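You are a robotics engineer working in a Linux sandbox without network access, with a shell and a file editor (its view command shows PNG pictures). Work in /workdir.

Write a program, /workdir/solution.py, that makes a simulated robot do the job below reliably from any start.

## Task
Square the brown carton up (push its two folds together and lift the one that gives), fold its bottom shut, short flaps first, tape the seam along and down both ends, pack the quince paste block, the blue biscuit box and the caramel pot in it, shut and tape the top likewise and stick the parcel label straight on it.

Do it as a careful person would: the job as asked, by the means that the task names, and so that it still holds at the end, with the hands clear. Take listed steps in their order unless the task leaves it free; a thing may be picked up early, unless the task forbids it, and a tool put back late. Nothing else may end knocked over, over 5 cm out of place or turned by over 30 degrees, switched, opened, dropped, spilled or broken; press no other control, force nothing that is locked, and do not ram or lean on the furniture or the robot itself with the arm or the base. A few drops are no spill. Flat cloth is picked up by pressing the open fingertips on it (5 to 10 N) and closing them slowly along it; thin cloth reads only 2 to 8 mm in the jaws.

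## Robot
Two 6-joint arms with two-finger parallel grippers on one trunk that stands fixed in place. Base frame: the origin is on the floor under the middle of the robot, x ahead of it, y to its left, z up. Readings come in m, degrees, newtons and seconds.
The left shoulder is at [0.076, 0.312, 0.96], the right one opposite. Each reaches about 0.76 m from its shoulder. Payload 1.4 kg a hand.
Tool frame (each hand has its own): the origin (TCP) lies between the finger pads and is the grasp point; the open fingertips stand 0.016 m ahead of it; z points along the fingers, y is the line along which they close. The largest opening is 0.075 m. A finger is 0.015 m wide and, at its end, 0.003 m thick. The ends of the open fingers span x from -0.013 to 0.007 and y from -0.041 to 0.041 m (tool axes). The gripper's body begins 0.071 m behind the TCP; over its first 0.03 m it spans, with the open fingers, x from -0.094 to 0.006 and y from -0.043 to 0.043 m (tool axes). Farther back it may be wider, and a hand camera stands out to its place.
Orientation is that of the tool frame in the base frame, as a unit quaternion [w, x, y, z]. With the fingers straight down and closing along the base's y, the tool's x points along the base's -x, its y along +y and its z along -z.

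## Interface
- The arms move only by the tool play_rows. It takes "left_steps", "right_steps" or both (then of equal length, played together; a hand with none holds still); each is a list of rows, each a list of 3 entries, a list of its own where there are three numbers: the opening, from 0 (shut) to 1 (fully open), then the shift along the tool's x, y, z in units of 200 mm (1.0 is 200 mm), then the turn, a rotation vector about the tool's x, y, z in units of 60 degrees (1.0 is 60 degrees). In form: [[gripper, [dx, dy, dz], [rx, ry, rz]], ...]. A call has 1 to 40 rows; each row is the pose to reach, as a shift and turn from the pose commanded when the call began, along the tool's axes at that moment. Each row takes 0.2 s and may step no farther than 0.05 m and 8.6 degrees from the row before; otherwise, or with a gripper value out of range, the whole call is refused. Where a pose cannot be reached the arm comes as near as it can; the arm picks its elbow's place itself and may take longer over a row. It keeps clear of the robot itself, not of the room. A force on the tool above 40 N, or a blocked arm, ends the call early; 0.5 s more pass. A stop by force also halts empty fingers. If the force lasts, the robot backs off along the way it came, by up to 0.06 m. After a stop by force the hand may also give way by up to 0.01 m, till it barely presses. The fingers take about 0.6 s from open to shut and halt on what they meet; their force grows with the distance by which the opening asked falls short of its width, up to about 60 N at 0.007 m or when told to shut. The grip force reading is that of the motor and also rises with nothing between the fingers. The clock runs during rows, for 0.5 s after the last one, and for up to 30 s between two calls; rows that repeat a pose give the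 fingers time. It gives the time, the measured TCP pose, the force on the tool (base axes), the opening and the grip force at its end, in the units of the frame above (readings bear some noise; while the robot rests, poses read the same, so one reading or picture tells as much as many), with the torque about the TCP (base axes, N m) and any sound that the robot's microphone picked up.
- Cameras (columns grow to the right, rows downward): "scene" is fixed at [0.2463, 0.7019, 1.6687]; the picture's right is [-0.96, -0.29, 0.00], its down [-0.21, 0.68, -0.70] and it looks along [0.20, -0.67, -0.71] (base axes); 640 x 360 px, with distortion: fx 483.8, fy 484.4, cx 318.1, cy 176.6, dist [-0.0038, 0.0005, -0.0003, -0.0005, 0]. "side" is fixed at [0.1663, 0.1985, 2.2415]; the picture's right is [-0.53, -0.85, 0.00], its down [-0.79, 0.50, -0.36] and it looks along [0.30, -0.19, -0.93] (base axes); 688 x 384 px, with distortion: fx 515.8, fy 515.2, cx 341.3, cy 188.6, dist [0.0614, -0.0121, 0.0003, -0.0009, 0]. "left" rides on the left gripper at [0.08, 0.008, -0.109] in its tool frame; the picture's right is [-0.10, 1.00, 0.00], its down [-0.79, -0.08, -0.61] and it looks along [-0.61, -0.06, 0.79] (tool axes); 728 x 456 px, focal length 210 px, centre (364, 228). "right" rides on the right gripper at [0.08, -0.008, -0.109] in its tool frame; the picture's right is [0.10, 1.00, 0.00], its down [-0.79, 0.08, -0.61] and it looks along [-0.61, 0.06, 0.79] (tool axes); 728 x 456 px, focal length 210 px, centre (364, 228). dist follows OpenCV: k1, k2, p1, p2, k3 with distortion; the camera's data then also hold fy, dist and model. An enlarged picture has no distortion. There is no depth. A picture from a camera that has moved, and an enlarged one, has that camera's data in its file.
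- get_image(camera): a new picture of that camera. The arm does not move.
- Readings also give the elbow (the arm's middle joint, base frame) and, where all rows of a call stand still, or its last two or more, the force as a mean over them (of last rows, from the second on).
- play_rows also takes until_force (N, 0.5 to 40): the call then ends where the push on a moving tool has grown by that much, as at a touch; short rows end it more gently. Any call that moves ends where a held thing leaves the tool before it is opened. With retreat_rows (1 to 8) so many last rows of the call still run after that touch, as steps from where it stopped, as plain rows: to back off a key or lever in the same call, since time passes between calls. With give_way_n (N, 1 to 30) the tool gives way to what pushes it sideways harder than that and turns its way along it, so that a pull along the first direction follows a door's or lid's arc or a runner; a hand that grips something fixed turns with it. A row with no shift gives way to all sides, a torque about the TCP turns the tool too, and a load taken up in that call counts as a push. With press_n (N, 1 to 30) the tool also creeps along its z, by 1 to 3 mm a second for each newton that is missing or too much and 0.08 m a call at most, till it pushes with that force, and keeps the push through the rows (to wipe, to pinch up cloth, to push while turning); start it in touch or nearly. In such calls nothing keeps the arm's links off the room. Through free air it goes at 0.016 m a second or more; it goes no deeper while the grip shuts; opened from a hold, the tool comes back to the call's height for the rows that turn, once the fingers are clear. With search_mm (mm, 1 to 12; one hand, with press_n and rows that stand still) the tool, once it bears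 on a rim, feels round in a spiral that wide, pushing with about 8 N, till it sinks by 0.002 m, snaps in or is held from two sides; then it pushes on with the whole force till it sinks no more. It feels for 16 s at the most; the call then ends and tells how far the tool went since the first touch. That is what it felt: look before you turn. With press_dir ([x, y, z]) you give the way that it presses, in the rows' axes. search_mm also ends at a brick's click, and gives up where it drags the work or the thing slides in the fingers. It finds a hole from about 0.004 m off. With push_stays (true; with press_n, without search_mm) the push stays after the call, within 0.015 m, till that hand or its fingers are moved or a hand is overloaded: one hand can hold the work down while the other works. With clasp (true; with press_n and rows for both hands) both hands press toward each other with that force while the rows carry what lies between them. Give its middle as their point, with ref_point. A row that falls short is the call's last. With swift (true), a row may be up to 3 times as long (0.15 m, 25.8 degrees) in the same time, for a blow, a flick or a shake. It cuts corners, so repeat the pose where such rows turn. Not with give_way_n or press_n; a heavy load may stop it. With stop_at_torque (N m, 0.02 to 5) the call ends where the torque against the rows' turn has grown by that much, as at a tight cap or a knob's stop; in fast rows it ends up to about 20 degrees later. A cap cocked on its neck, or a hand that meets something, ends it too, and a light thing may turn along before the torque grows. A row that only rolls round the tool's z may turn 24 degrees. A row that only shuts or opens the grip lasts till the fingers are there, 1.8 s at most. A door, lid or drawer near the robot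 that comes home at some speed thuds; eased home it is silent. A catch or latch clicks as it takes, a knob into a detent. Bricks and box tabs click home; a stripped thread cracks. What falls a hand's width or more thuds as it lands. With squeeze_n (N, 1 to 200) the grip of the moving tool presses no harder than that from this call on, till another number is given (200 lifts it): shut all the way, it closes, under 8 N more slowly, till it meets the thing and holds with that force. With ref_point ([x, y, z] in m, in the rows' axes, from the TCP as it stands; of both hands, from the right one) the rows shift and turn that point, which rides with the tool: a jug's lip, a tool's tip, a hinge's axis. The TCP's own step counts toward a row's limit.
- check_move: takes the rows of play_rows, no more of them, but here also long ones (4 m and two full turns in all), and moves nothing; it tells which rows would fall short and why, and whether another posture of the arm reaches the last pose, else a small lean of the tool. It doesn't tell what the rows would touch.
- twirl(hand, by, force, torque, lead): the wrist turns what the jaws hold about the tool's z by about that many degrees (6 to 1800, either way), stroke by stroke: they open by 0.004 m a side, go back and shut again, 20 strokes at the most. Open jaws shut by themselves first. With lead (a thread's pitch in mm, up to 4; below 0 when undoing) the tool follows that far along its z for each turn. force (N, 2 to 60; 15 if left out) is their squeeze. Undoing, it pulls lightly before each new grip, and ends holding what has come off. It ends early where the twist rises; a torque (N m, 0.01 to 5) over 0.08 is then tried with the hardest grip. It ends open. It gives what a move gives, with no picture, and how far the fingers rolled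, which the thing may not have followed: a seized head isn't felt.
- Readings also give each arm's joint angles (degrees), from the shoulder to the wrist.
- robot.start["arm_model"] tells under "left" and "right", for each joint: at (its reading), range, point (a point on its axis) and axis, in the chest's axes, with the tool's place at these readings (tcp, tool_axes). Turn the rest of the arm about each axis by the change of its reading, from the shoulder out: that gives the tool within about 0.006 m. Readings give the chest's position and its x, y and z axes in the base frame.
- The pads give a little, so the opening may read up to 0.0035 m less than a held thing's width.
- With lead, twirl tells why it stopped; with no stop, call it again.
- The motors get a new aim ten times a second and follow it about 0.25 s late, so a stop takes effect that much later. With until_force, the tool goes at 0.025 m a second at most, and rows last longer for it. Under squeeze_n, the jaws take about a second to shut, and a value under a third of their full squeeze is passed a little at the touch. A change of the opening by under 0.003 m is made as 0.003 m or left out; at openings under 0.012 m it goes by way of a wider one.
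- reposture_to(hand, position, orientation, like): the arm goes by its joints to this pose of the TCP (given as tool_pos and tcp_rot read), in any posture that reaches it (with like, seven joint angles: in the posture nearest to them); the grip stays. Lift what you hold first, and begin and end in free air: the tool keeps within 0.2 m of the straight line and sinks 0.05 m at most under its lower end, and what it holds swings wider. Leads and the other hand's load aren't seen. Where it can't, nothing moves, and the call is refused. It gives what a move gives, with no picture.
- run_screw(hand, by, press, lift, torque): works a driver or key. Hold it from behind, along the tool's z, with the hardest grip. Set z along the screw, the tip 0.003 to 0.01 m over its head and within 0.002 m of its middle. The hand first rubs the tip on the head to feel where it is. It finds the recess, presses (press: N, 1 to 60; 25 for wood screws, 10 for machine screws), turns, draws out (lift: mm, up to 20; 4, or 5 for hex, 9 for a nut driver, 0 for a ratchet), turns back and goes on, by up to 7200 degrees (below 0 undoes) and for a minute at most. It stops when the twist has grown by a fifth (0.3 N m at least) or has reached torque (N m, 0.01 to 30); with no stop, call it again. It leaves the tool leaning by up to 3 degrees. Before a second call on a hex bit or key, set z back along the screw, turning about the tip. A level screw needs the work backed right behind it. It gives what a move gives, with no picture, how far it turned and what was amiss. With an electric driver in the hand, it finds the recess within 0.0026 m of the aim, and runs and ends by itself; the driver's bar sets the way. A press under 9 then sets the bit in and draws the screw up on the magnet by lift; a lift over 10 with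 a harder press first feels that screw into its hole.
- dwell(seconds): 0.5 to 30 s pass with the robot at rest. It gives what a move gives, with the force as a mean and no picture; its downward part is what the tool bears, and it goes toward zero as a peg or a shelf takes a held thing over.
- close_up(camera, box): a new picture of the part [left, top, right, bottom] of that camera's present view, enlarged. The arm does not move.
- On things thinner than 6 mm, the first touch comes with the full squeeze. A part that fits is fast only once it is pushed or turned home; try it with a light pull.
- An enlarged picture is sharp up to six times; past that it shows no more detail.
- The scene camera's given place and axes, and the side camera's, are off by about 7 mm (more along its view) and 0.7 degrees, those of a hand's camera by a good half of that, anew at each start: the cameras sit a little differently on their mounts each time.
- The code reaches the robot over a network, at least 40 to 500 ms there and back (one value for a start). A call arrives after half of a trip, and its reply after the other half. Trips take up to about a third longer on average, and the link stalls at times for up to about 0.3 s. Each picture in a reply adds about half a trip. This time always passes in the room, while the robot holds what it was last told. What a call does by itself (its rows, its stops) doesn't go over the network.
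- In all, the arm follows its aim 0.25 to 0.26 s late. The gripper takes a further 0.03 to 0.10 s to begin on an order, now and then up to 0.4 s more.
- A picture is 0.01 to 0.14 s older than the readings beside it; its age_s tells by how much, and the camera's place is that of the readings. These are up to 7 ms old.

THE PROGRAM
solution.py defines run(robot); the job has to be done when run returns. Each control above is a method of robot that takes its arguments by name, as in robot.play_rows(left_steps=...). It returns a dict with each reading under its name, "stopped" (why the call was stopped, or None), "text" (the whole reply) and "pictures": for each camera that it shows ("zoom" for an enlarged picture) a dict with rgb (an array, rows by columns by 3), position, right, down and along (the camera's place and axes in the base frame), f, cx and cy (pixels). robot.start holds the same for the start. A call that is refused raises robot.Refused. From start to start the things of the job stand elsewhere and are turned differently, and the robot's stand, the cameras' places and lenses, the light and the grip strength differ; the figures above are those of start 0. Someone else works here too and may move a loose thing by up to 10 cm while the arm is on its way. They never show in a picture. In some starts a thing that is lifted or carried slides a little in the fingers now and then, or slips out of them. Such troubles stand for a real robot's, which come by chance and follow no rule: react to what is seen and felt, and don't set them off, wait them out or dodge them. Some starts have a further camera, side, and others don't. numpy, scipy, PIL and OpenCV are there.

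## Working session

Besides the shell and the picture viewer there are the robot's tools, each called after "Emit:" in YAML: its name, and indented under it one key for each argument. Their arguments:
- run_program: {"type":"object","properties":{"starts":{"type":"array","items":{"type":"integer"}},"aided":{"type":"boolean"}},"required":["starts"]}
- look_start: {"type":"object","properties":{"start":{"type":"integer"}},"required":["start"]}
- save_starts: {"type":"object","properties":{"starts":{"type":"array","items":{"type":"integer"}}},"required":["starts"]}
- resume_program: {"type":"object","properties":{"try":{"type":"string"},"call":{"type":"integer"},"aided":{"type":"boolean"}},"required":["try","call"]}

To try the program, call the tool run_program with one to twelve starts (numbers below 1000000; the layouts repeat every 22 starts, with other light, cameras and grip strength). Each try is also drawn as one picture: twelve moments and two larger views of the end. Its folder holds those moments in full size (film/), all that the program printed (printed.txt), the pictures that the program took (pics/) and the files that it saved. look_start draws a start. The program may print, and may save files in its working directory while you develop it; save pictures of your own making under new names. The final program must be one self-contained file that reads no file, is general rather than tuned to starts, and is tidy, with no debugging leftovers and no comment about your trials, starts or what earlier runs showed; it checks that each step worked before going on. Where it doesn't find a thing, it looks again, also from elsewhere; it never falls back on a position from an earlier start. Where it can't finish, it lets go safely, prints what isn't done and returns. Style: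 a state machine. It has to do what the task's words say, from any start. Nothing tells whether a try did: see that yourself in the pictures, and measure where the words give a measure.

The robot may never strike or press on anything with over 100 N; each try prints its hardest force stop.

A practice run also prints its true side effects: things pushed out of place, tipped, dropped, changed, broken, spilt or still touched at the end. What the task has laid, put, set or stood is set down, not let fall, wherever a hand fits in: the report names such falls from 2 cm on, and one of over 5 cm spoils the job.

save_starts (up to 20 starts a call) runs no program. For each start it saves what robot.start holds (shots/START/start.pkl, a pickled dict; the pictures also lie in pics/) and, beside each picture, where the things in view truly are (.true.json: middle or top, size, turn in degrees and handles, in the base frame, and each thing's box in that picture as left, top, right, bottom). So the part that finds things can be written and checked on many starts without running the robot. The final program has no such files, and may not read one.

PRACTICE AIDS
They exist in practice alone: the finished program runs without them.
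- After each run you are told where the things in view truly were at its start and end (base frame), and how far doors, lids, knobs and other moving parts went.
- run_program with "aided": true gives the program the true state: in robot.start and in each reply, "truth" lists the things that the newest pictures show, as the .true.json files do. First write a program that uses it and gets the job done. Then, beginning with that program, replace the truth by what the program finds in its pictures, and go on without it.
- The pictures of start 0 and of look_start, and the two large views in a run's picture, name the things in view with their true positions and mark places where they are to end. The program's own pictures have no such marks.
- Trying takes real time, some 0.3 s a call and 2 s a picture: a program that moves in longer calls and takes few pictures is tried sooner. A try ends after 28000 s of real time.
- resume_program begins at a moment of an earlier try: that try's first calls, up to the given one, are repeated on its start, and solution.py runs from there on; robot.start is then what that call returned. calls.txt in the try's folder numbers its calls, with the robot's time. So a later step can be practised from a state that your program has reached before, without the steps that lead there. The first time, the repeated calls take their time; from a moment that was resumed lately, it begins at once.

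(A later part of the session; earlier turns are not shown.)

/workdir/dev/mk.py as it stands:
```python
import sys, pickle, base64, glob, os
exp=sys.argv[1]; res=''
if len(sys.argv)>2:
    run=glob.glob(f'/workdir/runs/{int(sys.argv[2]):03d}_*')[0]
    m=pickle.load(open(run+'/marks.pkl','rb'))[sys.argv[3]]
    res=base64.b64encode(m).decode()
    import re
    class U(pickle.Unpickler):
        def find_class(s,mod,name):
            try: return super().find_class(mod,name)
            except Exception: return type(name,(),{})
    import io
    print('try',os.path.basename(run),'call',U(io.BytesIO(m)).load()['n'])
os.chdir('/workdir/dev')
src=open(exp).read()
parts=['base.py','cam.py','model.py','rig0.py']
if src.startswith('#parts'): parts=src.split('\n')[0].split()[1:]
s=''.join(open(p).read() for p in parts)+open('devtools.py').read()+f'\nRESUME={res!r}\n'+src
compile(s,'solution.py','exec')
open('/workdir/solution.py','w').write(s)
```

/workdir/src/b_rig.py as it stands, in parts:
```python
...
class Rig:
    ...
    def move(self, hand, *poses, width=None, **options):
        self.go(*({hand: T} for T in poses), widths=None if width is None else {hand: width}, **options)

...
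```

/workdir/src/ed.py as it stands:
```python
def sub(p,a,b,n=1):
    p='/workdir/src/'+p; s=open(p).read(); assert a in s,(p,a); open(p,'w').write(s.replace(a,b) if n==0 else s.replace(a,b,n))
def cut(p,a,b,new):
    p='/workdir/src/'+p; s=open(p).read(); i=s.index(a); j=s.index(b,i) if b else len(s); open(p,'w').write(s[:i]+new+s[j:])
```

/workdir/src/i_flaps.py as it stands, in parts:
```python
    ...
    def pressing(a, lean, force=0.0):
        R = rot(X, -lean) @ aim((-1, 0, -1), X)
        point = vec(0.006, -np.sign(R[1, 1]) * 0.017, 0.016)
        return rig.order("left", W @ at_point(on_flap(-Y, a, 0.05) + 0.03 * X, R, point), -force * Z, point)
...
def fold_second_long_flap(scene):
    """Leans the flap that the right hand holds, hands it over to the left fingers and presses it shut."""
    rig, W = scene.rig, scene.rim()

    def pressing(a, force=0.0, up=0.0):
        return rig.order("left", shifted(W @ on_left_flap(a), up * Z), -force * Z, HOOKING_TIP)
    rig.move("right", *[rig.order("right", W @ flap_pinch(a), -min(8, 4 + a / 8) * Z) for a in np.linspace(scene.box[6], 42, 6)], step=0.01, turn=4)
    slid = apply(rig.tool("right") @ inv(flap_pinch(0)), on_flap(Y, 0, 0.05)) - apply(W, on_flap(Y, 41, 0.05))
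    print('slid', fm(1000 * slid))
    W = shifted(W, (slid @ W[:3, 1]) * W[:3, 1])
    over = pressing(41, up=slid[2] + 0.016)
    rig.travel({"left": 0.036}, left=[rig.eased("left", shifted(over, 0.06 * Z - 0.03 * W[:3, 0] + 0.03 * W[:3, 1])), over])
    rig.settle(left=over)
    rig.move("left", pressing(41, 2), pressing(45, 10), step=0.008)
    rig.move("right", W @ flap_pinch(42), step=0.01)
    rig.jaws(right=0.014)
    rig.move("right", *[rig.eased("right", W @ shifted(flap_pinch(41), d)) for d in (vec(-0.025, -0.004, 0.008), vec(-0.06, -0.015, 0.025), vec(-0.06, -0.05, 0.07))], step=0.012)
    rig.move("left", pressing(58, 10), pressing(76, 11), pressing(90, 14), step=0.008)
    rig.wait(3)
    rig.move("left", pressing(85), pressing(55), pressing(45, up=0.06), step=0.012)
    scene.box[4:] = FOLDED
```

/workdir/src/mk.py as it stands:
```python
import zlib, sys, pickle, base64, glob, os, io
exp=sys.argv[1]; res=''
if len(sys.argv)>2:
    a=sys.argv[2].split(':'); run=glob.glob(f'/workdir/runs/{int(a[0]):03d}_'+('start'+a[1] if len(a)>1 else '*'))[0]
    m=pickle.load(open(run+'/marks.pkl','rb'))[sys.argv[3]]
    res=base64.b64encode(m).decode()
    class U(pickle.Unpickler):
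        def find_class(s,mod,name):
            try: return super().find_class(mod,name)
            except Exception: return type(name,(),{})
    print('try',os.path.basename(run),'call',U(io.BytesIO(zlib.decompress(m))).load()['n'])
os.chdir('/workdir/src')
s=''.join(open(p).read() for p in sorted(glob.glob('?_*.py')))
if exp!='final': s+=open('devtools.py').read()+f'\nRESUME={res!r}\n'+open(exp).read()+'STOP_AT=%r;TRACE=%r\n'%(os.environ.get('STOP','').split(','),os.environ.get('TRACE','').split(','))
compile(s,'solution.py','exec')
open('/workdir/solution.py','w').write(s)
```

```bash
cd /workdir/src; grep -v "^  @\|confirm\|^$\|^ T:" ../runs/080_start4/log.txt | cut -c1-200 | sed -n 16,26p; cp i_flaps.py /tmp/i_flaps.bak; python3 - <<'E'
from ed import *
sub('i_flaps.py','''    rig.move("left", pressing(58, 10), pressing(76, 11), pressing(90, 14), step=0.008)''','''    for T in (pressing(58, 10), pressing(67, 10), pressing(76, 11), pressing(90, 14)): rig.move("left", T, step=0.008)''')
E
M=$(grep -o "second_flap[0-9]*" ../runs/080_start4/log.txt | head -1); STOP=second_flap,place,spread,first_flaps,tape TRACE=second_flap python3 mk.py x8.py 80:4 $M; cp /tmp/i_flaps.bak i_flaps.py
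```

```text
   box (426,10,91,90,-0,-0,0,-0) e (-4,0,-0,-1,1,-1,3,-2)  a0.88
MARK first_flaps177 t255
   shorts (-7,-8)
   box (414,-3,97,93,36,82,-1,88) e (-4,-0,-0,-1,-2,5,3,-2)  a0.90
MARK second_flap203 t308
   spot (0.45,-0.25,-20.00) 5.4
slid (-2,-3,0)
   box (449,-254,-19,91,29,87,50,86) e (-3,0,-0,-1,1,-3,2,-0)  a0.91
MARK place224 t359
   at trouble L p(332,273,1065) e(1,-1,3) 0.2d F(0,-1,1) o36.5 | R p(479,-189,963) e(-1,1,-1) 0.1d F(-1,-2,-1) o0.0
place: the flap is not in the jaws
try 080_start4 call 203
```

```bash
cd /workdir/src; wc -l ?_*.py; cat a_geometry.py b_rig.py
```

```text
  224 a_geometry.py
  226 b_rig.py
  162 c_models.py
  188 d_vision.py
   87 e_survey.py
  134 f_scene.py
  225 g_goods.py
  119 h_square.py
  178 i_flaps.py
  187 j_tape.py
   78 k_pack.py
   77 l_label.py
  150 z_job.py
 2035 total
import collections
import itertools
import math
import re

import cv2
import numpy as np
from scipy.optimize import least_squares
from scipy.spatial.transform import Rotation

# ================================================================ geometry
# Lengths are in metres and angles in degrees; a pose is a 4 x 4 matrix.

X, Y, Z = np.eye(3)
HANDS = ("left", "right")


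class Trouble(Exception):
    """A step did not have its effect; the state machine looks again and decides."""


def sind(a):
    return math.sin(math.radians(a))


def cosd(a):
    return math.cos(math.radians(a))


def vec(*a):
    return np.array(a, float)


def norm(v):
    return float(np.linalg.norm(v))


def unit(v):
    return np.asarray(v, float) / norm(v)


def cross(a, b):
    return vec(a[1] * b[2] - a[2] * b[1], a[2] * b[0] - a[0] * b[2], a[0] * b[1] - a[1] * b[0])


def spin(v):
    """The rotation matrix of a rotation vector in degrees."""
    return cv2.Rodrigues(np.radians(np.asarray(v, float)))[0]


def rot(axis, degrees):
    return spin(unit(axis) * degrees)


def rotvec(R):
    return np.degrees(Rotation.from_matrix(R).as_rotvec())


def angle_between(A, B):
    return math.degrees(math.acos(min(1.0, max(-1.0, (np.sum(A[:3, :3] * B[:3, :3]) - 1) / 2))))


def pose(p=(0, 0, 0), R=None):
    T = np.eye(4)
    T[:3, 3] = p
    if R is not None:
        T[:3, :3] = R
    return T


def placed(x, y, z, yaw):
    return pose((x, y, z), rot(Z, yaw))


def inv(T):
    return pose(-T[:3, :3].T @ T[:3, 3], T[:3, :3].T)


def apply(T, p):
    return np.asarray(p, float) @ T[:3, :3].T + T[:3, 3]


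def shifted(T, d):
    return pose(T[:3, 3] + d, T[:3, :3])


def turned(T, axis, degrees, about):
    R = rot(axis, degrees)
    return pose(about + R @ (T[:3, 3] - about), R @ T[:3, :3])


def blend(A, B, s):
    return pose(A[:3, 3] + s * (B[:3, 3] - A[:3, 3]), A[:3, :3] @ spin(s * rotvec(A[:3, :3].T @ B[:3, :3])))


def aim(z, x):
    """Tool axes with the fingers along z and the camera's side as near to x as can be."""
    z = unit(z)
    x = unit(x - np.dot(x, z) * z)
    return np.column_stack([x, cross(z, x), z])


def wrap(a, period=360.0):
    return (a + period / 2) % period - period / 2


def heading(v):
    return math.degrees(math.atan2(v[1], v[0]))


def toward(degrees, pitch=0.0):
    """The direction with this heading, pitched down."""
    return vec(cosd(degrees) * cosd(pitch), sind(degrees) * cosd(pitch), -sind(pitch))


# ================================================================ arm kinematics

LIMITS = np.array([[-148, 173], [-88, 118], [25, 175], [-88, 88], [2, 178], [-118, 118]], float)
UPPER_ARM, FOREARM, WRIST_LINK = 0.264, vec(0.245, 0, 0.06), 0.074
WRIST_IN_TOOL = vec(-0.044, 0, -0.1663)
TOOL_AT_ZERO = np.column_stack([-Z, Y, X])
TIP = vec(0, 0, 0.016)
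MOTOR_GIVE = np.degrees(1 / vec(80, 80, 80, 10, 10, 10))   # degrees for a newton metre, seen in the readings
GEAR_GIVE = vec(0.05, 0.05, 0.05, 0.5, 0.5, 0.5)           # the same behind the readings
HAND_MIDDLE, BORNE = vec(-0.03, 0, -0.1), vec(0, 24, 12, 9, 13, 9)


def side_of(hand):
    return 1 if hand == "left" else -1


def arm_base(hand):
    return vec(0.06, 0.3 * side_of(hand), 0.96)


def chain(hand, q):
    """A point on each joint's axis, the axes, and the tool's pose at joint angles q."""
    s = side_of(hand)
    R = spin((0, 0, -s * q[0]))
    across = R[:, 1]
    shoulder = arm_base(hand) + 0.02 * R[:, 0]
    elbow = shoulder + R @ spin((0, q[1], 0)) @ (UPPER_ARM * Z)
    joint = elbow + R @ spin((0, q[1] + q[2] - 90, 0)) @ FOREARM
    R = R @ spin((0, q[1] + q[2] + q[3] - 90, 0))
    wrist, swing = joint + WRIST_LINK * R[:, 0], s * R[:, 2]
    R = R @ spin((0, 0, s * (q[4] - 90))) @ spin((-s * q[5], 0, 0)) @ TOOL_AT_ZERO
    points = np.array([arm_base(hand), shoulder, elbow, joint, wrist, wrist])
    axes = np.array([-s * Z, across, across, across, swing, -s * R[:, 2]])
    return points, axes, pose(wrist - R @ WRIST_IN_TOOL, R)


def forward(hand, q):
    return chain(hand, q)[2]


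def levers(hand, q, point):
    """How a point of the tool moves for a radian of each joint; one row a joint."""
    points, axes, T = chain(hand, q)
    return np.cross(axes, apply(T, point) - points)


def inverse(hand, T):
    """Joint angles for a tool pose; beyond the arm's length the elbow's angle falls below its limit."""
    s = side_of(hand)
    w = apply(T, WRIST_IN_TOOL) - arm_base(hand)
    yaw = heading(w)
    M = spin((0, 0, -yaw)) @ T[:3, :3] @ TOOL_AT_ZERO.T
    pitch = math.atan2(-M[2, 0], M[0, 0])
    swing = math.asin(max(-1.0, min(1.0, M[1, 0])))
    roll = math.atan2(-M[1, 2], M[1, 1])
    r = math.hypot(w[0], w[1]) - 0.02 - WRIST_LINK * math.cos(pitch)
    h = w[2] + WRIST_LINK * math.sin(pitch)
    fore = norm(FOREARM)
    stretch = (r * r + h * h - UPPER_ARM ** 2 - fore ** 2) / (2 * UPPER_ARM * fore)
    bend = math.acos(max(-1.0, min(1.0, stretch)))
    q2 = math.atan2(r, h) - math.atan2(fore * math.sin(bend), UPPER_ARM + fore * math.cos(bend))
    q3 = bend + math.atan2(FOREARM[2], FOREARM[0])
    q = np.degrees([0, q2, q3, pitch - q2 - q3 + math.pi / 2, s * swing + math.pi / 2, -s * roll])
    q[0], q[3] = -s * yaw, wrap(q[3])
    q[2] -= 100 * max(0.0, stretch - 1)
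    return q


def sag(hand, q):
    """How far the arm's weight turns the joints beyond their readings."""
    return -GEAR_GIVE * BORNE * levers(hand, q, HAND_MIDDLE)[:, 2]


def at_point(p, R, point=TIP):
    """The tool pose with these axes that has its given point at p."""
    return pose(np.asarray(p, float) - R @ point, R)


# ================================================================ pictures


class View:
    """A picture with its camera's place; maps between pixels and the base frame."""

    def __init__(self, picture, camera):
        self.camera, self.joints, self.colours = camera, None, None
        self.rgb = np.ascontiguousarray(picture["rgb"])
        axes = np.column_stack([picture["right"], picture["down"], picture["along"]])
        self.T = self.seat = pose(picture["position"], Rotation.from_matrix(axes).as_matrix())
        self.f = vec(picture["f"], picture.get("fy", picture["f"]))
        self.c = vec(picture["cx"], picture["cy"]) - 0.5
        if picture.get("dist") is not None:
            K = np.array([[self.f[0], 0, self.c[0]], [0, self.f[1], self.c[1]], [0, 0, 1]])
            self.rgb = cv2.undistort(self.rgb, K, np.asarray(picture["dist"], float))

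    def project(self, p):
        q = (np.asarray(p, float) - self.T[:3, 3]) @ self.T[:3, :3]
        return q[..., :2] / np.maximum(q[..., 2:], 1e-3) * self.f + self.c

    def bearing(self, uv):
        """Unit rays in the camera's own axes."""
        n = (np.asarray(uv, float) - self.c) / self.f
        n = np.concatenate([n, np.ones(n.shape[:-1] + (1,))], -1)
        return n / np.linalg.norm(n, axis=-1, keepdims=True)

    def on_level(self, uv, z):
        d = self.bearing(uv) @ self.T[:3, :3].T
        return self.T[:3, 3] + d * ((z - self.T[2, 3]) / d[..., 2:])


# ================================================================ moving the arms


class Rig:
    """Both arms, moved by the poses that the hands truly have in the base frame."""

    def __init__(self, robot):
        self.robot, self.now, self.heard = robot, {}, []
        self.note(robot.start)
        self.cameras = list(robot.start["pictures"])
        self.offset = {h: np.zeros(6) for h in HANDS}           # true joint angles less their readings
        self.shift = {h: np.zeros(3) for h in HANDS}            # true places of the arms' feet less the given ones
        self.mount = {c: np.eye(4) for c in self.cameras}       # corrections of the cameras' places
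        self.sent = {h: self.read_pose(h) for h in HANDS}       # the commanded pose, as the robot has it
        self.cmd = dict(self.sent)                              # the same, as a true pose
        self.width = {h: min(0.075, self.opening(h)) for h in HANDS}
        self.load = {h: None for h in HANDS}
        self.astray = set(HANDS)
        self.table_tones = {c: [] for c in self.cameras}

    # ---- readings

    def note(self, reply):
        self.now.update({k: v for k, v in reply.items() if k != "pictures"})
        self.heard += re.findall(r"rip|snap|thud", " ".join(re.findall(r"heard.*", reply["text"])))
        return reply

    def joints(self, hand):
        return np.delete(self.now[hand + "_joint angles"], 2)

    def opening(self, hand):
        return self.now[hand + "_opening"]

    def read_pose(self, hand):
        return pose(self.now[hand + "_tool_pos"], forward(hand, self.joints(hand))[:3, :3])

    def true_pose(self, hand, q):
        return shifted(forward(hand, q + self.offset[hand] + sag(hand, q)), self.shift[hand])

    def tool(self, hand):
        """Where the hand truly is."""
        q = self.joints(hand)
        strain = np.clip(inverse(hand, self.sent[hand]) - q, -30, 30)
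        return self.true_pose(hand, q - strain * GEAR_GIVE / MOTOR_GIVE)

    # ---- from true poses to commands

    def motors(self, hand, T):
        q = inverse(hand, shifted(T, -self.shift[hand]))
        return q - self.offset[hand] - sag(hand, q)

    def room(self, hand, T):
        """Degrees left to the nearest joint limit."""
        q = self.motors(hand, T)
        return float(np.minimum(q - LIMITS[:, 0], LIMITS[:, 1] - q).min())

    def eased(self, hand, T, point=TIP, margin=3.0):
        """The reachable pose that has the point where T has it and is turned least from T."""
        if self.room(hand, T) >= margin:
            return T
        low, high, goal = LIMITS[:, 0] + margin, LIMITS[:, 1] - margin, apply(T, point) - self.shift[hand]
        start = np.clip(self.motors(hand, T), low + 0.1, high - 0.1)
        error = self.offset[hand] + sag(hand, start)

        def misfit(q):
            S = forward(hand, q + error)
            return np.r_[3000 * (apply(S, point) - goal), 40 * (S - T)[:3, :3].ravel()]
        return self.true_pose(hand, least_squares(misfit, start, bounds=(low, high), xtol=1e-4, ftol=1e-5).x)

    def comfort(self, hand, *poses):
        """The least room at these poses; below three degrees it falls with the turn that makes a pose reachable."""
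        return min(max(self.room(hand, T), 3 - 3 * angle_between(T, self.eased(hand, T))) for T in poses)

    def order(self, hand, T, force=None, point=TIP, margin=3.0):
        """The command that makes the soft arm rest at T, bearing its load, while its point pushes with this force."""
        T = self.eased(hand, T, point, margin)
        loads = [l for l in (self.load[hand], None if force is None else (force, point)) if l is not None]
        if not loads:
            return T
        q = self.motors(hand, T)
        q = q + (MOTOR_GIVE + GEAR_GIVE) * sum(levers(hand, q + self.offset[hand], p) @ f for f, p in loads)
        return self.true_pose(hand, np.clip(q, LIMITS[:, 0] + 1, LIMITS[:, 1] - 1))

    def command(self, hand, T):
        return forward(hand, self.motors(hand, self.eased(hand, T, margin=0.5)))

    # ---- moves

    def play(self, paths, widths=None, carrying=False, **options):
        """Plays a list of poses for each hand, one a row; a stop, a shortfall or the loss of what is carried is trouble."""
        count = max(len(p) for p in paths.values())
        plan = []
        for i in range(count):
            row = {}
            for h, path in paths.items():
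                T = path[min(i, len(path) - 1)]
                w = (widths or {}).get(h, self.width[h])
                row[h] = (T, self.command(h, T), w if np.isscalar(w) else w[min(i, len(w) - 1)])
            plan.append(row)
        while plan:
            plan = self.within_steps(plan)
            part = plan[:40]
            rows = {h + "_steps": [self.row(h, *row[h][1:]) for row in part] for h in paths}
            reply = self.note(self.robot.play_rows(**rows, **options))
            stop = reply["stopped"]
            short = [h for h in paths if any(k.startswith(h + " hand out of reach") for k in reply)]
            last = re.search(r"(?:stopped in|arm can:) row (\d+)", reply["text"])
            done = min(int(last.group(1)), len(part)) if last else len(part)
            for h in paths:
                self.cmd[h], self.sent[h], self.width[h] = part[done - 1][h]
                if stop or h in short:
                    self.sent[h] = self.read_pose(h)
                    self.cmd[h] = self.true_pose(h, self.joints(h))
                    self.astray.add(h)
            if short:
                raise Trouble(f"the {short[0]} hand can't get there")
            if stop and (carrying or "left the tool" not in reply["text"]):
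                raise Trouble(stop)
            plan = plan[done - 1 if stop and last else done:]

    def within_steps(self, plan):
        """Adds rows where a step would be too long."""
        at, out = {h: (self.cmd[h], self.sent[h]) for h in plan[0]}, []
        for row in plan:
            n = self.steps({h: at[h][1] for h in row}, {h: row[h][1] for h in row}, 0.049, 8.4)
            out += [{h: (blend(at[h][0], T, k / n), blend(at[h][1], S, k / n), w) for h, (T, S, w) in row.items()} for k in range(1, n)]
            out.append(row)
            at = row
        return out

    def row(self, hand, S, width):
        D = inv(self.sent[hand]) @ S
        return [float(np.clip(width / 0.075, 0, 1)), (D[:3, 3] / 0.2).tolist(), (rotvec(D[:3, :3]) / 60).tolist()]

    @staticmethod
    def steps(at, to, step, turn):
        return max(1, math.ceil(max(max(norm(to[h][:3, 3] - at[h][:3, 3]) / step, angle_between(at[h], to[h]) / turn) for h in to)))

    def go(self, *stages, step=0.03, turn=7.0, widths=None, **options):
        """Moves in straight lines through stages, each {hand: pose}, with "width": {hand: w} to work the jaws along."""
        hands = [h for h in HANDS if any(h in stage for stage in stages)]
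        at, width = {h: self.cmd[h] for h in hands}, {h: (widths or {}).get(h, self.width[h]) for h in hands}
        paths, jaws = {h: [] for h in hands}, {h: [] for h in hands}
        for stage in stages:
            to = {h: stage.get(h, at[h]) for h in hands}
            n = self.steps(at, to, step, turn)
            for h in hands:
                w = stage.get("width", {}).get(h, width[h])
                paths[h] += [blend(at[h], to[h], k / n) for k in range(1, n + 1)]
                jaws[h] += list(np.linspace(width[h], w, n + 1)[1:])
                width[h] = w
            at = to
        self.play(paths, jaws, **options)

    def move(self, hand, *poses, width=None, **options):
        self.go(*({hand: T} for T in poses), widths=None if width is None else {hand: width}, **options)

    def swing(self, hand, targets, step=0.04, turn=7.5):
        """Rows that go by the joints from the commanded pose through the targets."""
        path, a = [], self.motors(hand, self.cmd[hand])
        for B in targets:
            b, share = self.motors(hand, self.eased(hand, B, margin=0.5)), np.linspace(0, 1, 21)
            fine = [self.true_pose(hand, a + (b - a) * s) for s in share]
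            cost = np.cumsum([0] + [max(norm(P[:3, 3] - Q[:3, 3]) / step, angle_between(P, Q) / turn) for P, Q in zip(fine, fine[1:])])
            marks = np.linspace(0, cost[-1], max(1, math.ceil(cost[-1])) + 1)[1:]
            path += [self.true_pose(hand, a + (b - a) * s) for s in np.interp(marks, cost, share)]
            a = b
        return path

    def travel(self, widths=None, carrying=False, **ways):
        """Moves the named hands through free air, by their joints, to a pose or through a list of them."""
        for h in self.astray & set(ways):
            self.sync(h)
        self.play({h: self.swing(h, w if isinstance(w, list) else [w]) for h, w in ways.items()}, widths, carrying)

    def sync(self, hand):
        """An absolute move to where the hand is meant to be, after which the commanded pose is known again."""
        q = np.clip(self.motors(hand, self.cmd[hand]), LIMITS[:, 0] + 2, LIMITS[:, 1] - 2)
        S = forward(hand, q)
        x, y, z, w = Rotation.from_matrix(S[:3, :3]).as_quat()
        try:
            self.note(self.robot.reposture_to(hand=hand, position=S[:3, 3].tolist(), orientation=[w, x, y, z], like=np.insert(q, 2, 0).tolist()))
        except self.robot.Refused:
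            return
        self.sent[hand], self.cmd[hand] = S, self.true_pose(hand, q)
        self.astray.discard(hand)

    def settle(self, point=TIP, within=0.002, **goals):
        """Adds to the command what the joints' friction has left undone."""
        for _ in range(3):
            off = {h: apply(T, point) - apply(self.tool(h), point) for h, T in goals.items()}
            stage = {h: shifted(self.cmd[h], d) for h, d in off.items() if within < norm(d) < 0.025}
            if not stage:
                break
            self.go(stage)

    def jaws(self, squeeze=None, rows=2, **widths):
        self.play({h: [self.cmd[h]] * rows for h in widths}, widths, **({"squeeze_n": squeeze} if squeeze else {}))

    def wait(self, seconds):
        self.note(self.robot.dwell(seconds=seconds))

    # ---- pictures

    def view(self, reply, camera, name):
        view = View(reply["pictures"][name], camera)
        if camera in HANDS:
            view.joints = self.joints(camera)
            view.seat = inv(forward(camera, view.joints)) @ view.T
        view.T = (self.tool(camera) if camera in HANDS else np.eye(4)) @ self.mount[camera] @ view.seat
        if name == camera and len(self.table_tones[camera]) < 9:
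            self.table_tones[camera].append(table_tone(view.rgb))
        view.colours = colours_of(view.rgb, np.median(self.table_tones[camera], axis=0))
        return view

    def look(self, camera):
        return self.view(self.note(self.robot.get_image(camera=camera)), camera, camera)

    def zoom(self, whole, point, radius):
        """An enlarged picture of the part of a view that shows a ball."""
        height, width = whole.colours.shape
        half = min(0.5, radius / norm(point - whole.T[:3, 3]) * whole.f[1] / height) * vec(width, height)
        middle = np.clip(whole.project(point), half, vec(width, height) - half)
        reply = self.robot.close_up(camera=whole.camera, box=[*(middle - half).tolist(), *(middle + half).tolist()])
        return self.view(self.note(reply), whole.camera, "zoom")
```

```bash
cd /workdir/src; cat h_square.py i_flaps.py
```

```text
# ================================================================ squaring the carton up


def drag_flat(scene):
    """Slides the flat carton to the opening spot under the fingertips of both hands."""
    rig, start, goal = scene.rig, scene.tube, opening_spot(scene)
    corner = vec(goal[0], min(start[1] + 0.02, goal[1]), *goal[2:])

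    def hands(x, up=0.0, force=None):
        tips = {h: apply(on_table(x), (0, y, 0.01 + up)) for h, y in (("left", 0.135), ("right", -0.1))}
        return {h: rig.order(h, at_point(p, aim(toward(heading(p - arm_base(h)), 62), -Z)), force) for h, p in tips.items()}
    rig.travel({h: 0 for h in HANDS}, **hands(start, 0.08))
    scene.confirm_carton(HANDS)
    way = [hands(a + s * (b - a), 0, min(4, 100 * s * norm((b - a)[:2])) * toward(heading(b - a)) - 7 * Z)
           for a, b in ((start, corner), (corner, goal)) for s in np.linspace(0, 1, 4)]
    rig.go(hands(start), *way, hands(goal), hands(goal, 0.08), step=0.015)
    scene.tube = goal


def square_up(scene):
    """Pushes the folds together, lifts the right one, and leans the tube so far past square that it springs back to square."""
    rig, F = scene.rig, on_table(scene.tube)
    ex, ey, rest = F[:3, 0], F[:3, 1], scene.tube[3]
    left_fold, hinge = apply(F, (0, 0.175, 0)), apply(F, (0, -0.035, CARD))

    def leaning(degrees):
        return aim(sind(degrees) * ey - cosd(degrees) * Z, -ex)

    def corner(a):
        return hinge + SHORT * (sind(a) * Z - cosd(a) * ey)

    def notch(a, width, behind):
        """The upper fingertip lies on the top wall and the lower one behind the corner."""
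        return at_point(corner(a) + behind * ey + CARD * Z, leaning(np.interp(a, (95, 135), (36, 8))), vec(0, width / 2, 0.016))

    def pushing(a, width, ahead, down):
        return {"left": rig.order("left", L, -ahead * ey - 4 * Z), "right": rig.order("right", notch(a, width, min(0.037, 1.24 * width)), ahead * ey - down * Z)}

    def held_fold():
        return apply(rig.tool("left"), (0, 0.003, 0.016)) - 0.003 * ey

    def reached(width):
        """The corner's angle, from the length of the diagonal between the hands."""
        span = apply(rig.tool("right"), (0, width / 2, 0.016)) - min(0.037, 1.24 * width) * ey - CARD * Z - held_fold()
        return math.degrees(math.acos(np.clip(((span @ ey) ** 2 + span[2] ** 2 - LONG ** 2 - SHORT ** 2) / (2 * LONG * SHORT), -1, 1)))

    L = at_point(left_fold + 0.003 * ey, leaning(-36), vec(0, 0.003, 0.016))
    R = at_point(corner(rest) - 0.01 * ey - 0.008 * Z, leaning(36), vec(0, -0.009, 0.016))

    def beside(gap, up):
        return {"left": shifted(L, gap * ey + up * Z), "right": shifted(R, -gap * ey + up * Z)}
    rig.travel({"left": 0, "right": 0.012}, **beside(0.02, 0.05))
    scene.confirm_carton(HANDS)
    rig.go(beside(0.02, -0.008), beside(-0.005, -0.012), step=0.008)
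    L, R = (shifted(T, (rig.tool(h) - T)[2, 3] * Z) for h, T in zip(HANDS, (L, R)))
    lifting = ((8, 0), (9, 0.002), (14, 0.008), (14, 0.016), (14, 0.026), (12, 0.04), (9, 0.06), (7, 0.08))
    rig.go(*[{"left": rig.order("left", L, -push * ey - 4 * Z),
              "right": rig.order("right", shifted(R, up * Z + (SHORT - math.sqrt(SHORT ** 2 - up ** 2)) * ey), push * ey + 0.5 * Z)}
             for push, up in lifting], pushing(48, 0.012, 6, 1.5), step=0.006)
    print('   lifted %.0f'%reached(0.012))
    if reached(0.012) < 25:
        raise Trouble("the folds don't give")
    hinge = hinge + ey * ((held_fold() - hinge) @ ey - LONG)
    rig.go(*[{**pushing(a, width, ahead, down), "width": {"right": width}} for a, width, ahead, down in
             ((54, 0.028, 6, 3), (70, 0.035, 5, 3.5), (82, 0.041, 4.5, 5))], step=0.008)
    print('   85: %.0f'%reached(0.041))
    L = turned(L, ex, -9, apply(L, TIP))
    for ahead in (5, 6.5, 8, 10):
        rig.go(pushing(101, 0.05, ahead, 1.2 * ahead), step=0.008, widths={"right": 0.05})
        print('   101: %.0f'%reached(0.05))
        if reached(0.05) > 96:
            break
    else:
        raise Trouble("the tube doesn't go past square")
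    hinge = hinge + ey * ((held_fold() - hinge) @ ey - LONG)
    rig.go(pushing(101, 0.05, 3, 15), step=0.01)
    L = rig.tool("left")
    rig.move("left", shifted(L, 0.02 * ey + 0.015 * Z), shifted(L, 0.06 * ey + 0.06 * Z), shifted(L, 0.08 * ey + 0.16 * Z))

    def pressing(a, down, ahead=0.0):
        return rig.order("right", notch(a, 0.075, 0.037), ahead * ey - down * Z)
    rig.move("right", *[pressing(a, np.interp(a, (95, 110, 140), (15, 11, 6)), np.interp(a, (95, 110), (3, 0))) for a in np.linspace(105, 138, 6)],
             step=0.01, width=0.075)
    rig.wait(20)
    rig.move("right", *[pressing(a, 3) for a in np.linspace(130, 92, 6)], shifted(pressing(92, 0), 0.06 * Z), step=0.01)
    scene.tube = vec(*scene.tube[:3], 90)


def stand_up(scene):
    """Takes the tube by its upper bottom flap and stands it bottom up on the packing spot."""
    rig, square = scene.rig, scene.tube[3]
    C = on_table(scene.tube) @ FLAT_TO_TUBE
    hinge = flap_frame("back", "bottom", 0, square)[0]
    E = pose((*packing_spot(scene)[:2], TABLE + FLAP + HIGH / 2), rot(Y, 90)) @ pose((0, -hinge[1] / 2, 0))
    corners = np.concatenate(panels(np.eye(4), square, {}))

    def hand(s, clear, approach):
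        F = pose(blend(C, E, s)[:3, 3], rot(Z, -s * s * scene.tube[2]) @ C[:3, :3] @ rot(Y, 90 * s))
        F = shifted(F, (TABLE + clear - apply(F, corners)[:, 2].min()) * Z)
        G = pose(hinge - 0.037 * X - 0.015 * Y, aim(toward(approach), cross(toward(approach), Z)))
        return F @ turned(G, Y, max(18 - 90 * s, sind(90 * s) - 8 * cosd(90 * s)), hinge)
    approach = max(range(30, 56, 3), key=lambda a: rig.comfort("right", hand(0, -0.012, a) @ pose(-0.07 * Z), *[hand(s, 0.02, a) for s in (0, 0.3, 0.6, 1)]))
    P = hand(0, 0, approach)
    A = shifted(P, -0.012 * Z)
    before = rig.eased("right", A @ pose(-0.08 * Z))
    rig.travel({"right": 0.045}, right=[shifted(before, 0.12 * Z), before])
    scene.confirm_carton(["right"])
    rig.move("right", A, step=0.015)
    rig.settle(right=A)
    rig.jaws(15, right=0)
    if rig.opening("right") < 0.001:
        raise Trouble("the flap is not in the jaws")
    rig.move("right", P, *[hand(s, 0.025, approach) for s in np.linspace(0.1, 1, 10)], step=0.02, turn=6, carrying=True)
    rig.move("right", hand(1, 0.005, approach), hand(1, -0.003, approach), step=0.008)
    scene.tube, scene.box = None, vec(*packing_spot(scene), square, *UPRIGHT)
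    rig.jaws(right=0.03)
    rig.move("right", rig.eased("right", rig.cmd["right"] @ pose(-0.085 * Z)))


# ================================================================ folding the flaps
# All in the rim frame. A flap's angle is 0 upright and 90 shut; let go, it springs back by nearly half.

STRAIGHT_EDGE, SLOPED_EDGE = vec(0.006, 0, 0.016), vec(-0.011, 0, 0.016)   # the fingertips' two corners
HOOKING_TIP = STRAIGHT_EDGE + 0.018 * Y


def lean_axes(along, across, camera):
    """Fingers that point down, leaning along and across the seam, with the camera at this heading."""
    return aim(vec(math.tan(math.radians(along)), math.tan(math.radians(across)), -1), toward(camera))


def flap_normal(out, a):
    return cosd(a) * out + sind(a) * Z


def on_flap(out, a, along, off=0.0):
    """A point off the outer face of the flap on the side `out`, so far along from its hinge."""
    hinge = out * (LONG + CARD) / 2 - 0.004 * Z if out[0] else out * (SHORT + CARD) / 2
    return hinge + along * (cosd(a) * Z - sind(a) * out) + (CARD / 2 + off) * flap_normal(out, a)


def from_end(hand, lean):
    s = side_of(hand)
    return rot(X, -lean) @ aim((-s * sind(60), 0, -cosd(60)), s * X)


def arrive(scene, widths, **poses):
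    """Brings the hands down to their poses, making sure on the way that the carton is still in its place."""
    rig = scene.rig
    rig.travel(widths, **{h: [rig.eased(h, shifted(T, up * Z)) for up in (0.1, 0.06)] for h, T in poses.items()})
    scene.confirm_carton(list(poses))
    poses = {h: rig.eased(h, T) for h, T in poses.items()}
    rig.go(poses, step=0.015)
    rig.settle(**poses)


def bend_outward(scene, flaps, most, forces):
    """Each hand pushes a flap outward, against the other's push; flaps gives for each its side, its angle and the hand's axes.

    The fingers cross the flap's edge at its middle, so that the carton doesn't turn."""
    rig, W = scene.rig, scene.rim()

    def bending(share, off=0.0, force=0.0, up=0.0):
        stage = {}
        for h, (out, first, R) in flaps.items():
            a = first - share * (first + most)
            T = at_point(on_flap(out, a, 0.054, -0.009 - off) + up * Z + 0.025 * abs(out[1]) * R[0, 2] * X, R)
            stage[h] = rig.order(h, W @ T, force * W[:3, :3] @ flap_normal(out, a - 12 * sind(2 * a)))
        return stage
    arrive(scene, {h: 0 for h in HANDS}, **bending(0, 0.02))
    rig.go(*[bending(s, 0, np.interp(s, (0, 0.2, 1), forces)) for s in np.linspace(0, 1, 7)], step=0.008)
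    rig.go(bending(0.8), bending(0.45), bending(0.35, 0.005, up=0.07), step=0.012)


def spread_long_flaps(scene):
    """A long flap that leans inward would bar the short ones' way."""
    bend_outward(scene, {"left": (-Y, scene.box[4], lean_axes(-42, 0, 0)), "right": (Y, scene.box[6], lean_axes(42, 0, 180))}, 25, (2, 3, 4))
    scene.box[[4, 6]] = -3


def flare_short_flaps(scene):
    """Makes room for the hand that packs."""
    bend_outward(scene, {h: (side_of(h) * X, scene.box[6 - side_of(h)], lean_axes(-17 * side_of(h), -20, 90 + 16 * side_of(h))) for h in HANDS},
                 78, (2, 4, 5))
    scene.box[[5, 7]] = -34


def fold_short_flaps(scene):
    """The inner finger of each hand folds a short flap; the jaws end astride the far long flap."""
    rig, W = scene.rig, scene.rim()
    first = {"left": scene.box[5], "right": scene.box[7]}

    def folding(share, off=0.0, push=1.0):
        stage = {}
        for h in HANDS:
            out, R, a = side_of(h) * X, from_end(h, 15), first[h] + share * (105 - first[h])
            point = vec(np.interp(a, (20, 60), (-0.011, 0.006)), np.sign(R[1, 1]) * 0.039, 0.016)
            T = W @ at_point(on_flap(out, a, np.interp(a, (0, 30, 90), (0.052, 0.058, 0.048)), off) - 0.034 * Y, R, point)
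            force = push * np.interp(a, (first[h], first[h] + 15, 105), (2, 4.5, 5.5))
            stage[h] = rig.order(h, T, -force * W[:3, :3] @ flap_normal(out, a - 15 * sind(2 * min(a, 90))), point)
        return stage
    arrive(scene, {h: 0.075 for h in HANDS}, **folding(0, 0.02, 0))
    rig.go(*map(folding, np.linspace(0, 1, 10)), step=0.008, turn=4, squeeze_n=20)
    heights = [apply(inv(W) @ rig.tool(h), STRAIGHT_EDGE)[2] for h in HANDS]
    print('   shorts', fm(1000 * np.array(heights)))
    if max(heights) > 0.03:
        raise Trouble("a short flap doesn't go down")


def fold_first_long_flap(scene):
    """Leans the far long flap over the short ones, hands it over to the left fingers and presses it shut."""
    rig, W = scene.rig, scene.rim()

    def astride(hand, lean, up, x=0.06, force=0.0):
        p = -Y * (SHORT + CARD) / 2 + side_of(hand) * x * X + up * (rot(X, -lean) @ Z)
        return rig.order(hand, W @ at_point(p, from_end(hand, lean), STRAIGHT_EDGE), -force * Z)

    def pressing(a, lean, force=0.0):
        R = rot(X, -lean) @ aim((-1, 0, -1), X)
        point = vec(0.006, -np.sign(R[1, 1]) * 0.017, 0.016)
        return rig.order("left", W @ at_point(on_flap(-Y, a, 0.05) + 0.03 * X, R, point), -force * Z, point)
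    rig.go(*[{**{h: astride(h, lean, up, force=5) for h in HANDS}, "width": {h: width for h in HANDS}}
             for lean, up, width in ((28, -0.006, 0.035), (48, 0, 0.016))], step=0.008, turn=4)
    rig.move("right", astride("right", 52, 0.004, force=6), width=0, step=0.008, squeeze_n=25)
    rig.jaws(right=0)
    if rig.opening("right") < 0.001:
        raise Trouble("the long flap is not in the jaws")
    rig.move("left", astride("left", 46, 0.022, 0.065), astride("left", 44, 0.04, 0.135), width=0.02, step=0.01)
    over = shifted(pressing(46, 5), 0.012 * Z)
    rig.move("left", shifted(astride("left", 30, 0.045, 0.135), 0.04 * Z), shifted(over, 0.03 * Z), over, width=0.034, step=0.02)
    rig.settle(left=over)
    rig.move("left", pressing(46, 5, 2), pressing(52, 5, 11), step=0.008)
    rig.jaws(right=0.02)
    rig.move("right", astride("right", 52, 0.045, 0.135), shifted(astride("right", 40, 0.045, 0.14), 0.05 * Z), step=0.01)
    if apply(inv(W) @ rig.tool("left"), STRAIGHT_EDGE)[2] < -0.008:
        raise Trouble("the fingers have slid off the long flap")
    rig.move("left", pressing(62, 3, 11), pressing(76, 0, 11), pressing(90, -6, 14), step=0.008)
    rig.wait(3)
    rig.move("left", pressing(85, -4), pressing(55, 0), shifted(pressing(45, 0), 0.06 * Z), step=0.012)
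    scene.box[4:] = ONE_FOLDED


def flap_pinch(a):
    """The right hand's pose on the left long flap, which leans by this angle."""
    return turned(pose((-0.085, 0.072, 0.04), lean_axes(40, 0, 180)), X, a, vec(0, 0.072, 0))


def on_left_flap(a):
    """The left hand over that flap: one fingertip lies on it, the other is hooked behind its edge."""
    return at_point(on_flap(Y, a, 0.05) + 0.01 * X, aim(toward(-35, 47), -Z), HOOKING_TIP)


def slide_way(scene, spot):
    """The carton's poses on its way to a spot; it stays near the robot as long as it can."""
    here, change = scene.box[:3], spot - scene.box[:3]
    return [rim_frame(here + change * (s ** 4 if change[0] > 0 else s, s, s), scene.legs) for s in np.linspace(0.1, 1, 10)]


def carry_by_flap(scene, spot, G):
    """Slides and turns the carton to a spot with the grip G on the upright long flap on its left, and keeps hold of that."""
    rig, W, goal = scene.rig, scene.rim(), rim_frame(spot, scene.legs)
    before = rig.eased("right", W @ G @ pose(-0.075 * Z))
    rig.travel({"right": 0.04}, right=[rig.eased("right", shifted(before, 0.05 * Z)), before])
    scene.confirm_carton(["right"])
    rig.move("right", W @ G, step=0.015)
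    rig.settle(right=W @ G)
    rig.jaws(40, right=0)
    if rig.opening("right") < 0.001:
        raise Trouble("the flap is not in the jaws")
    rig.move("right", *[T @ G for T in slide_way(scene, spot)], step=0.02, turn=6, carrying=True)
    rig.settle(right=goal @ G)
    scene.box = vec(*spot, *scene.box[3:])


def fold_second_long_flap(scene):
    """Leans the flap that the right hand holds, hands it over to the left fingers and presses it shut."""
    rig, W = scene.rig, scene.rim()

    def pressing(a, force=0.0, up=0.0):
        return rig.order("left", shifted(W @ on_left_flap(a), up * Z), -force * Z, HOOKING_TIP)
    rig.move("right", *[rig.order("right", W @ flap_pinch(a), -min(8, 4 + a / 8) * Z) for a in np.linspace(scene.box[6], 42, 6)], step=0.01, turn=4)
    slid = apply(rig.tool("right") @ inv(flap_pinch(0)), on_flap(Y, 0, 0.05)) - apply(W, on_flap(Y, 41, 0.05))
    print('slid', fm(1000 * slid))
    W = shifted(W, (slid @ W[:3, 1]) * W[:3, 1])
    over = pressing(41, up=slid[2] + 0.016)
    rig.travel({"left": 0.036}, left=[rig.eased("left", shifted(over, 0.06 * Z - 0.03 * W[:3, 0] + 0.03 * W[:3, 1])), over])
    rig.settle(left=over)
    rig.move("left", pressing(41, 2), pressing(45, 10), step=0.008)
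    rig.move("right", W @ flap_pinch(42), step=0.01)
    rig.jaws(right=0.014)
    rig.move("right", *[rig.eased("right", W @ shifted(flap_pinch(41), d)) for d in (vec(-0.025, -0.004, 0.008), vec(-0.06, -0.015, 0.025), vec(-0.06, -0.05, 0.07))], step=0.012)
    rig.move("left", pressing(58, 10), pressing(76, 11), pressing(90, 14), step=0.008)
    rig.wait(3)
    rig.move("left", pressing(85), pressing(55), pressing(45, up=0.06), step=0.012)
    scene.box[4:] = FOLDED
```

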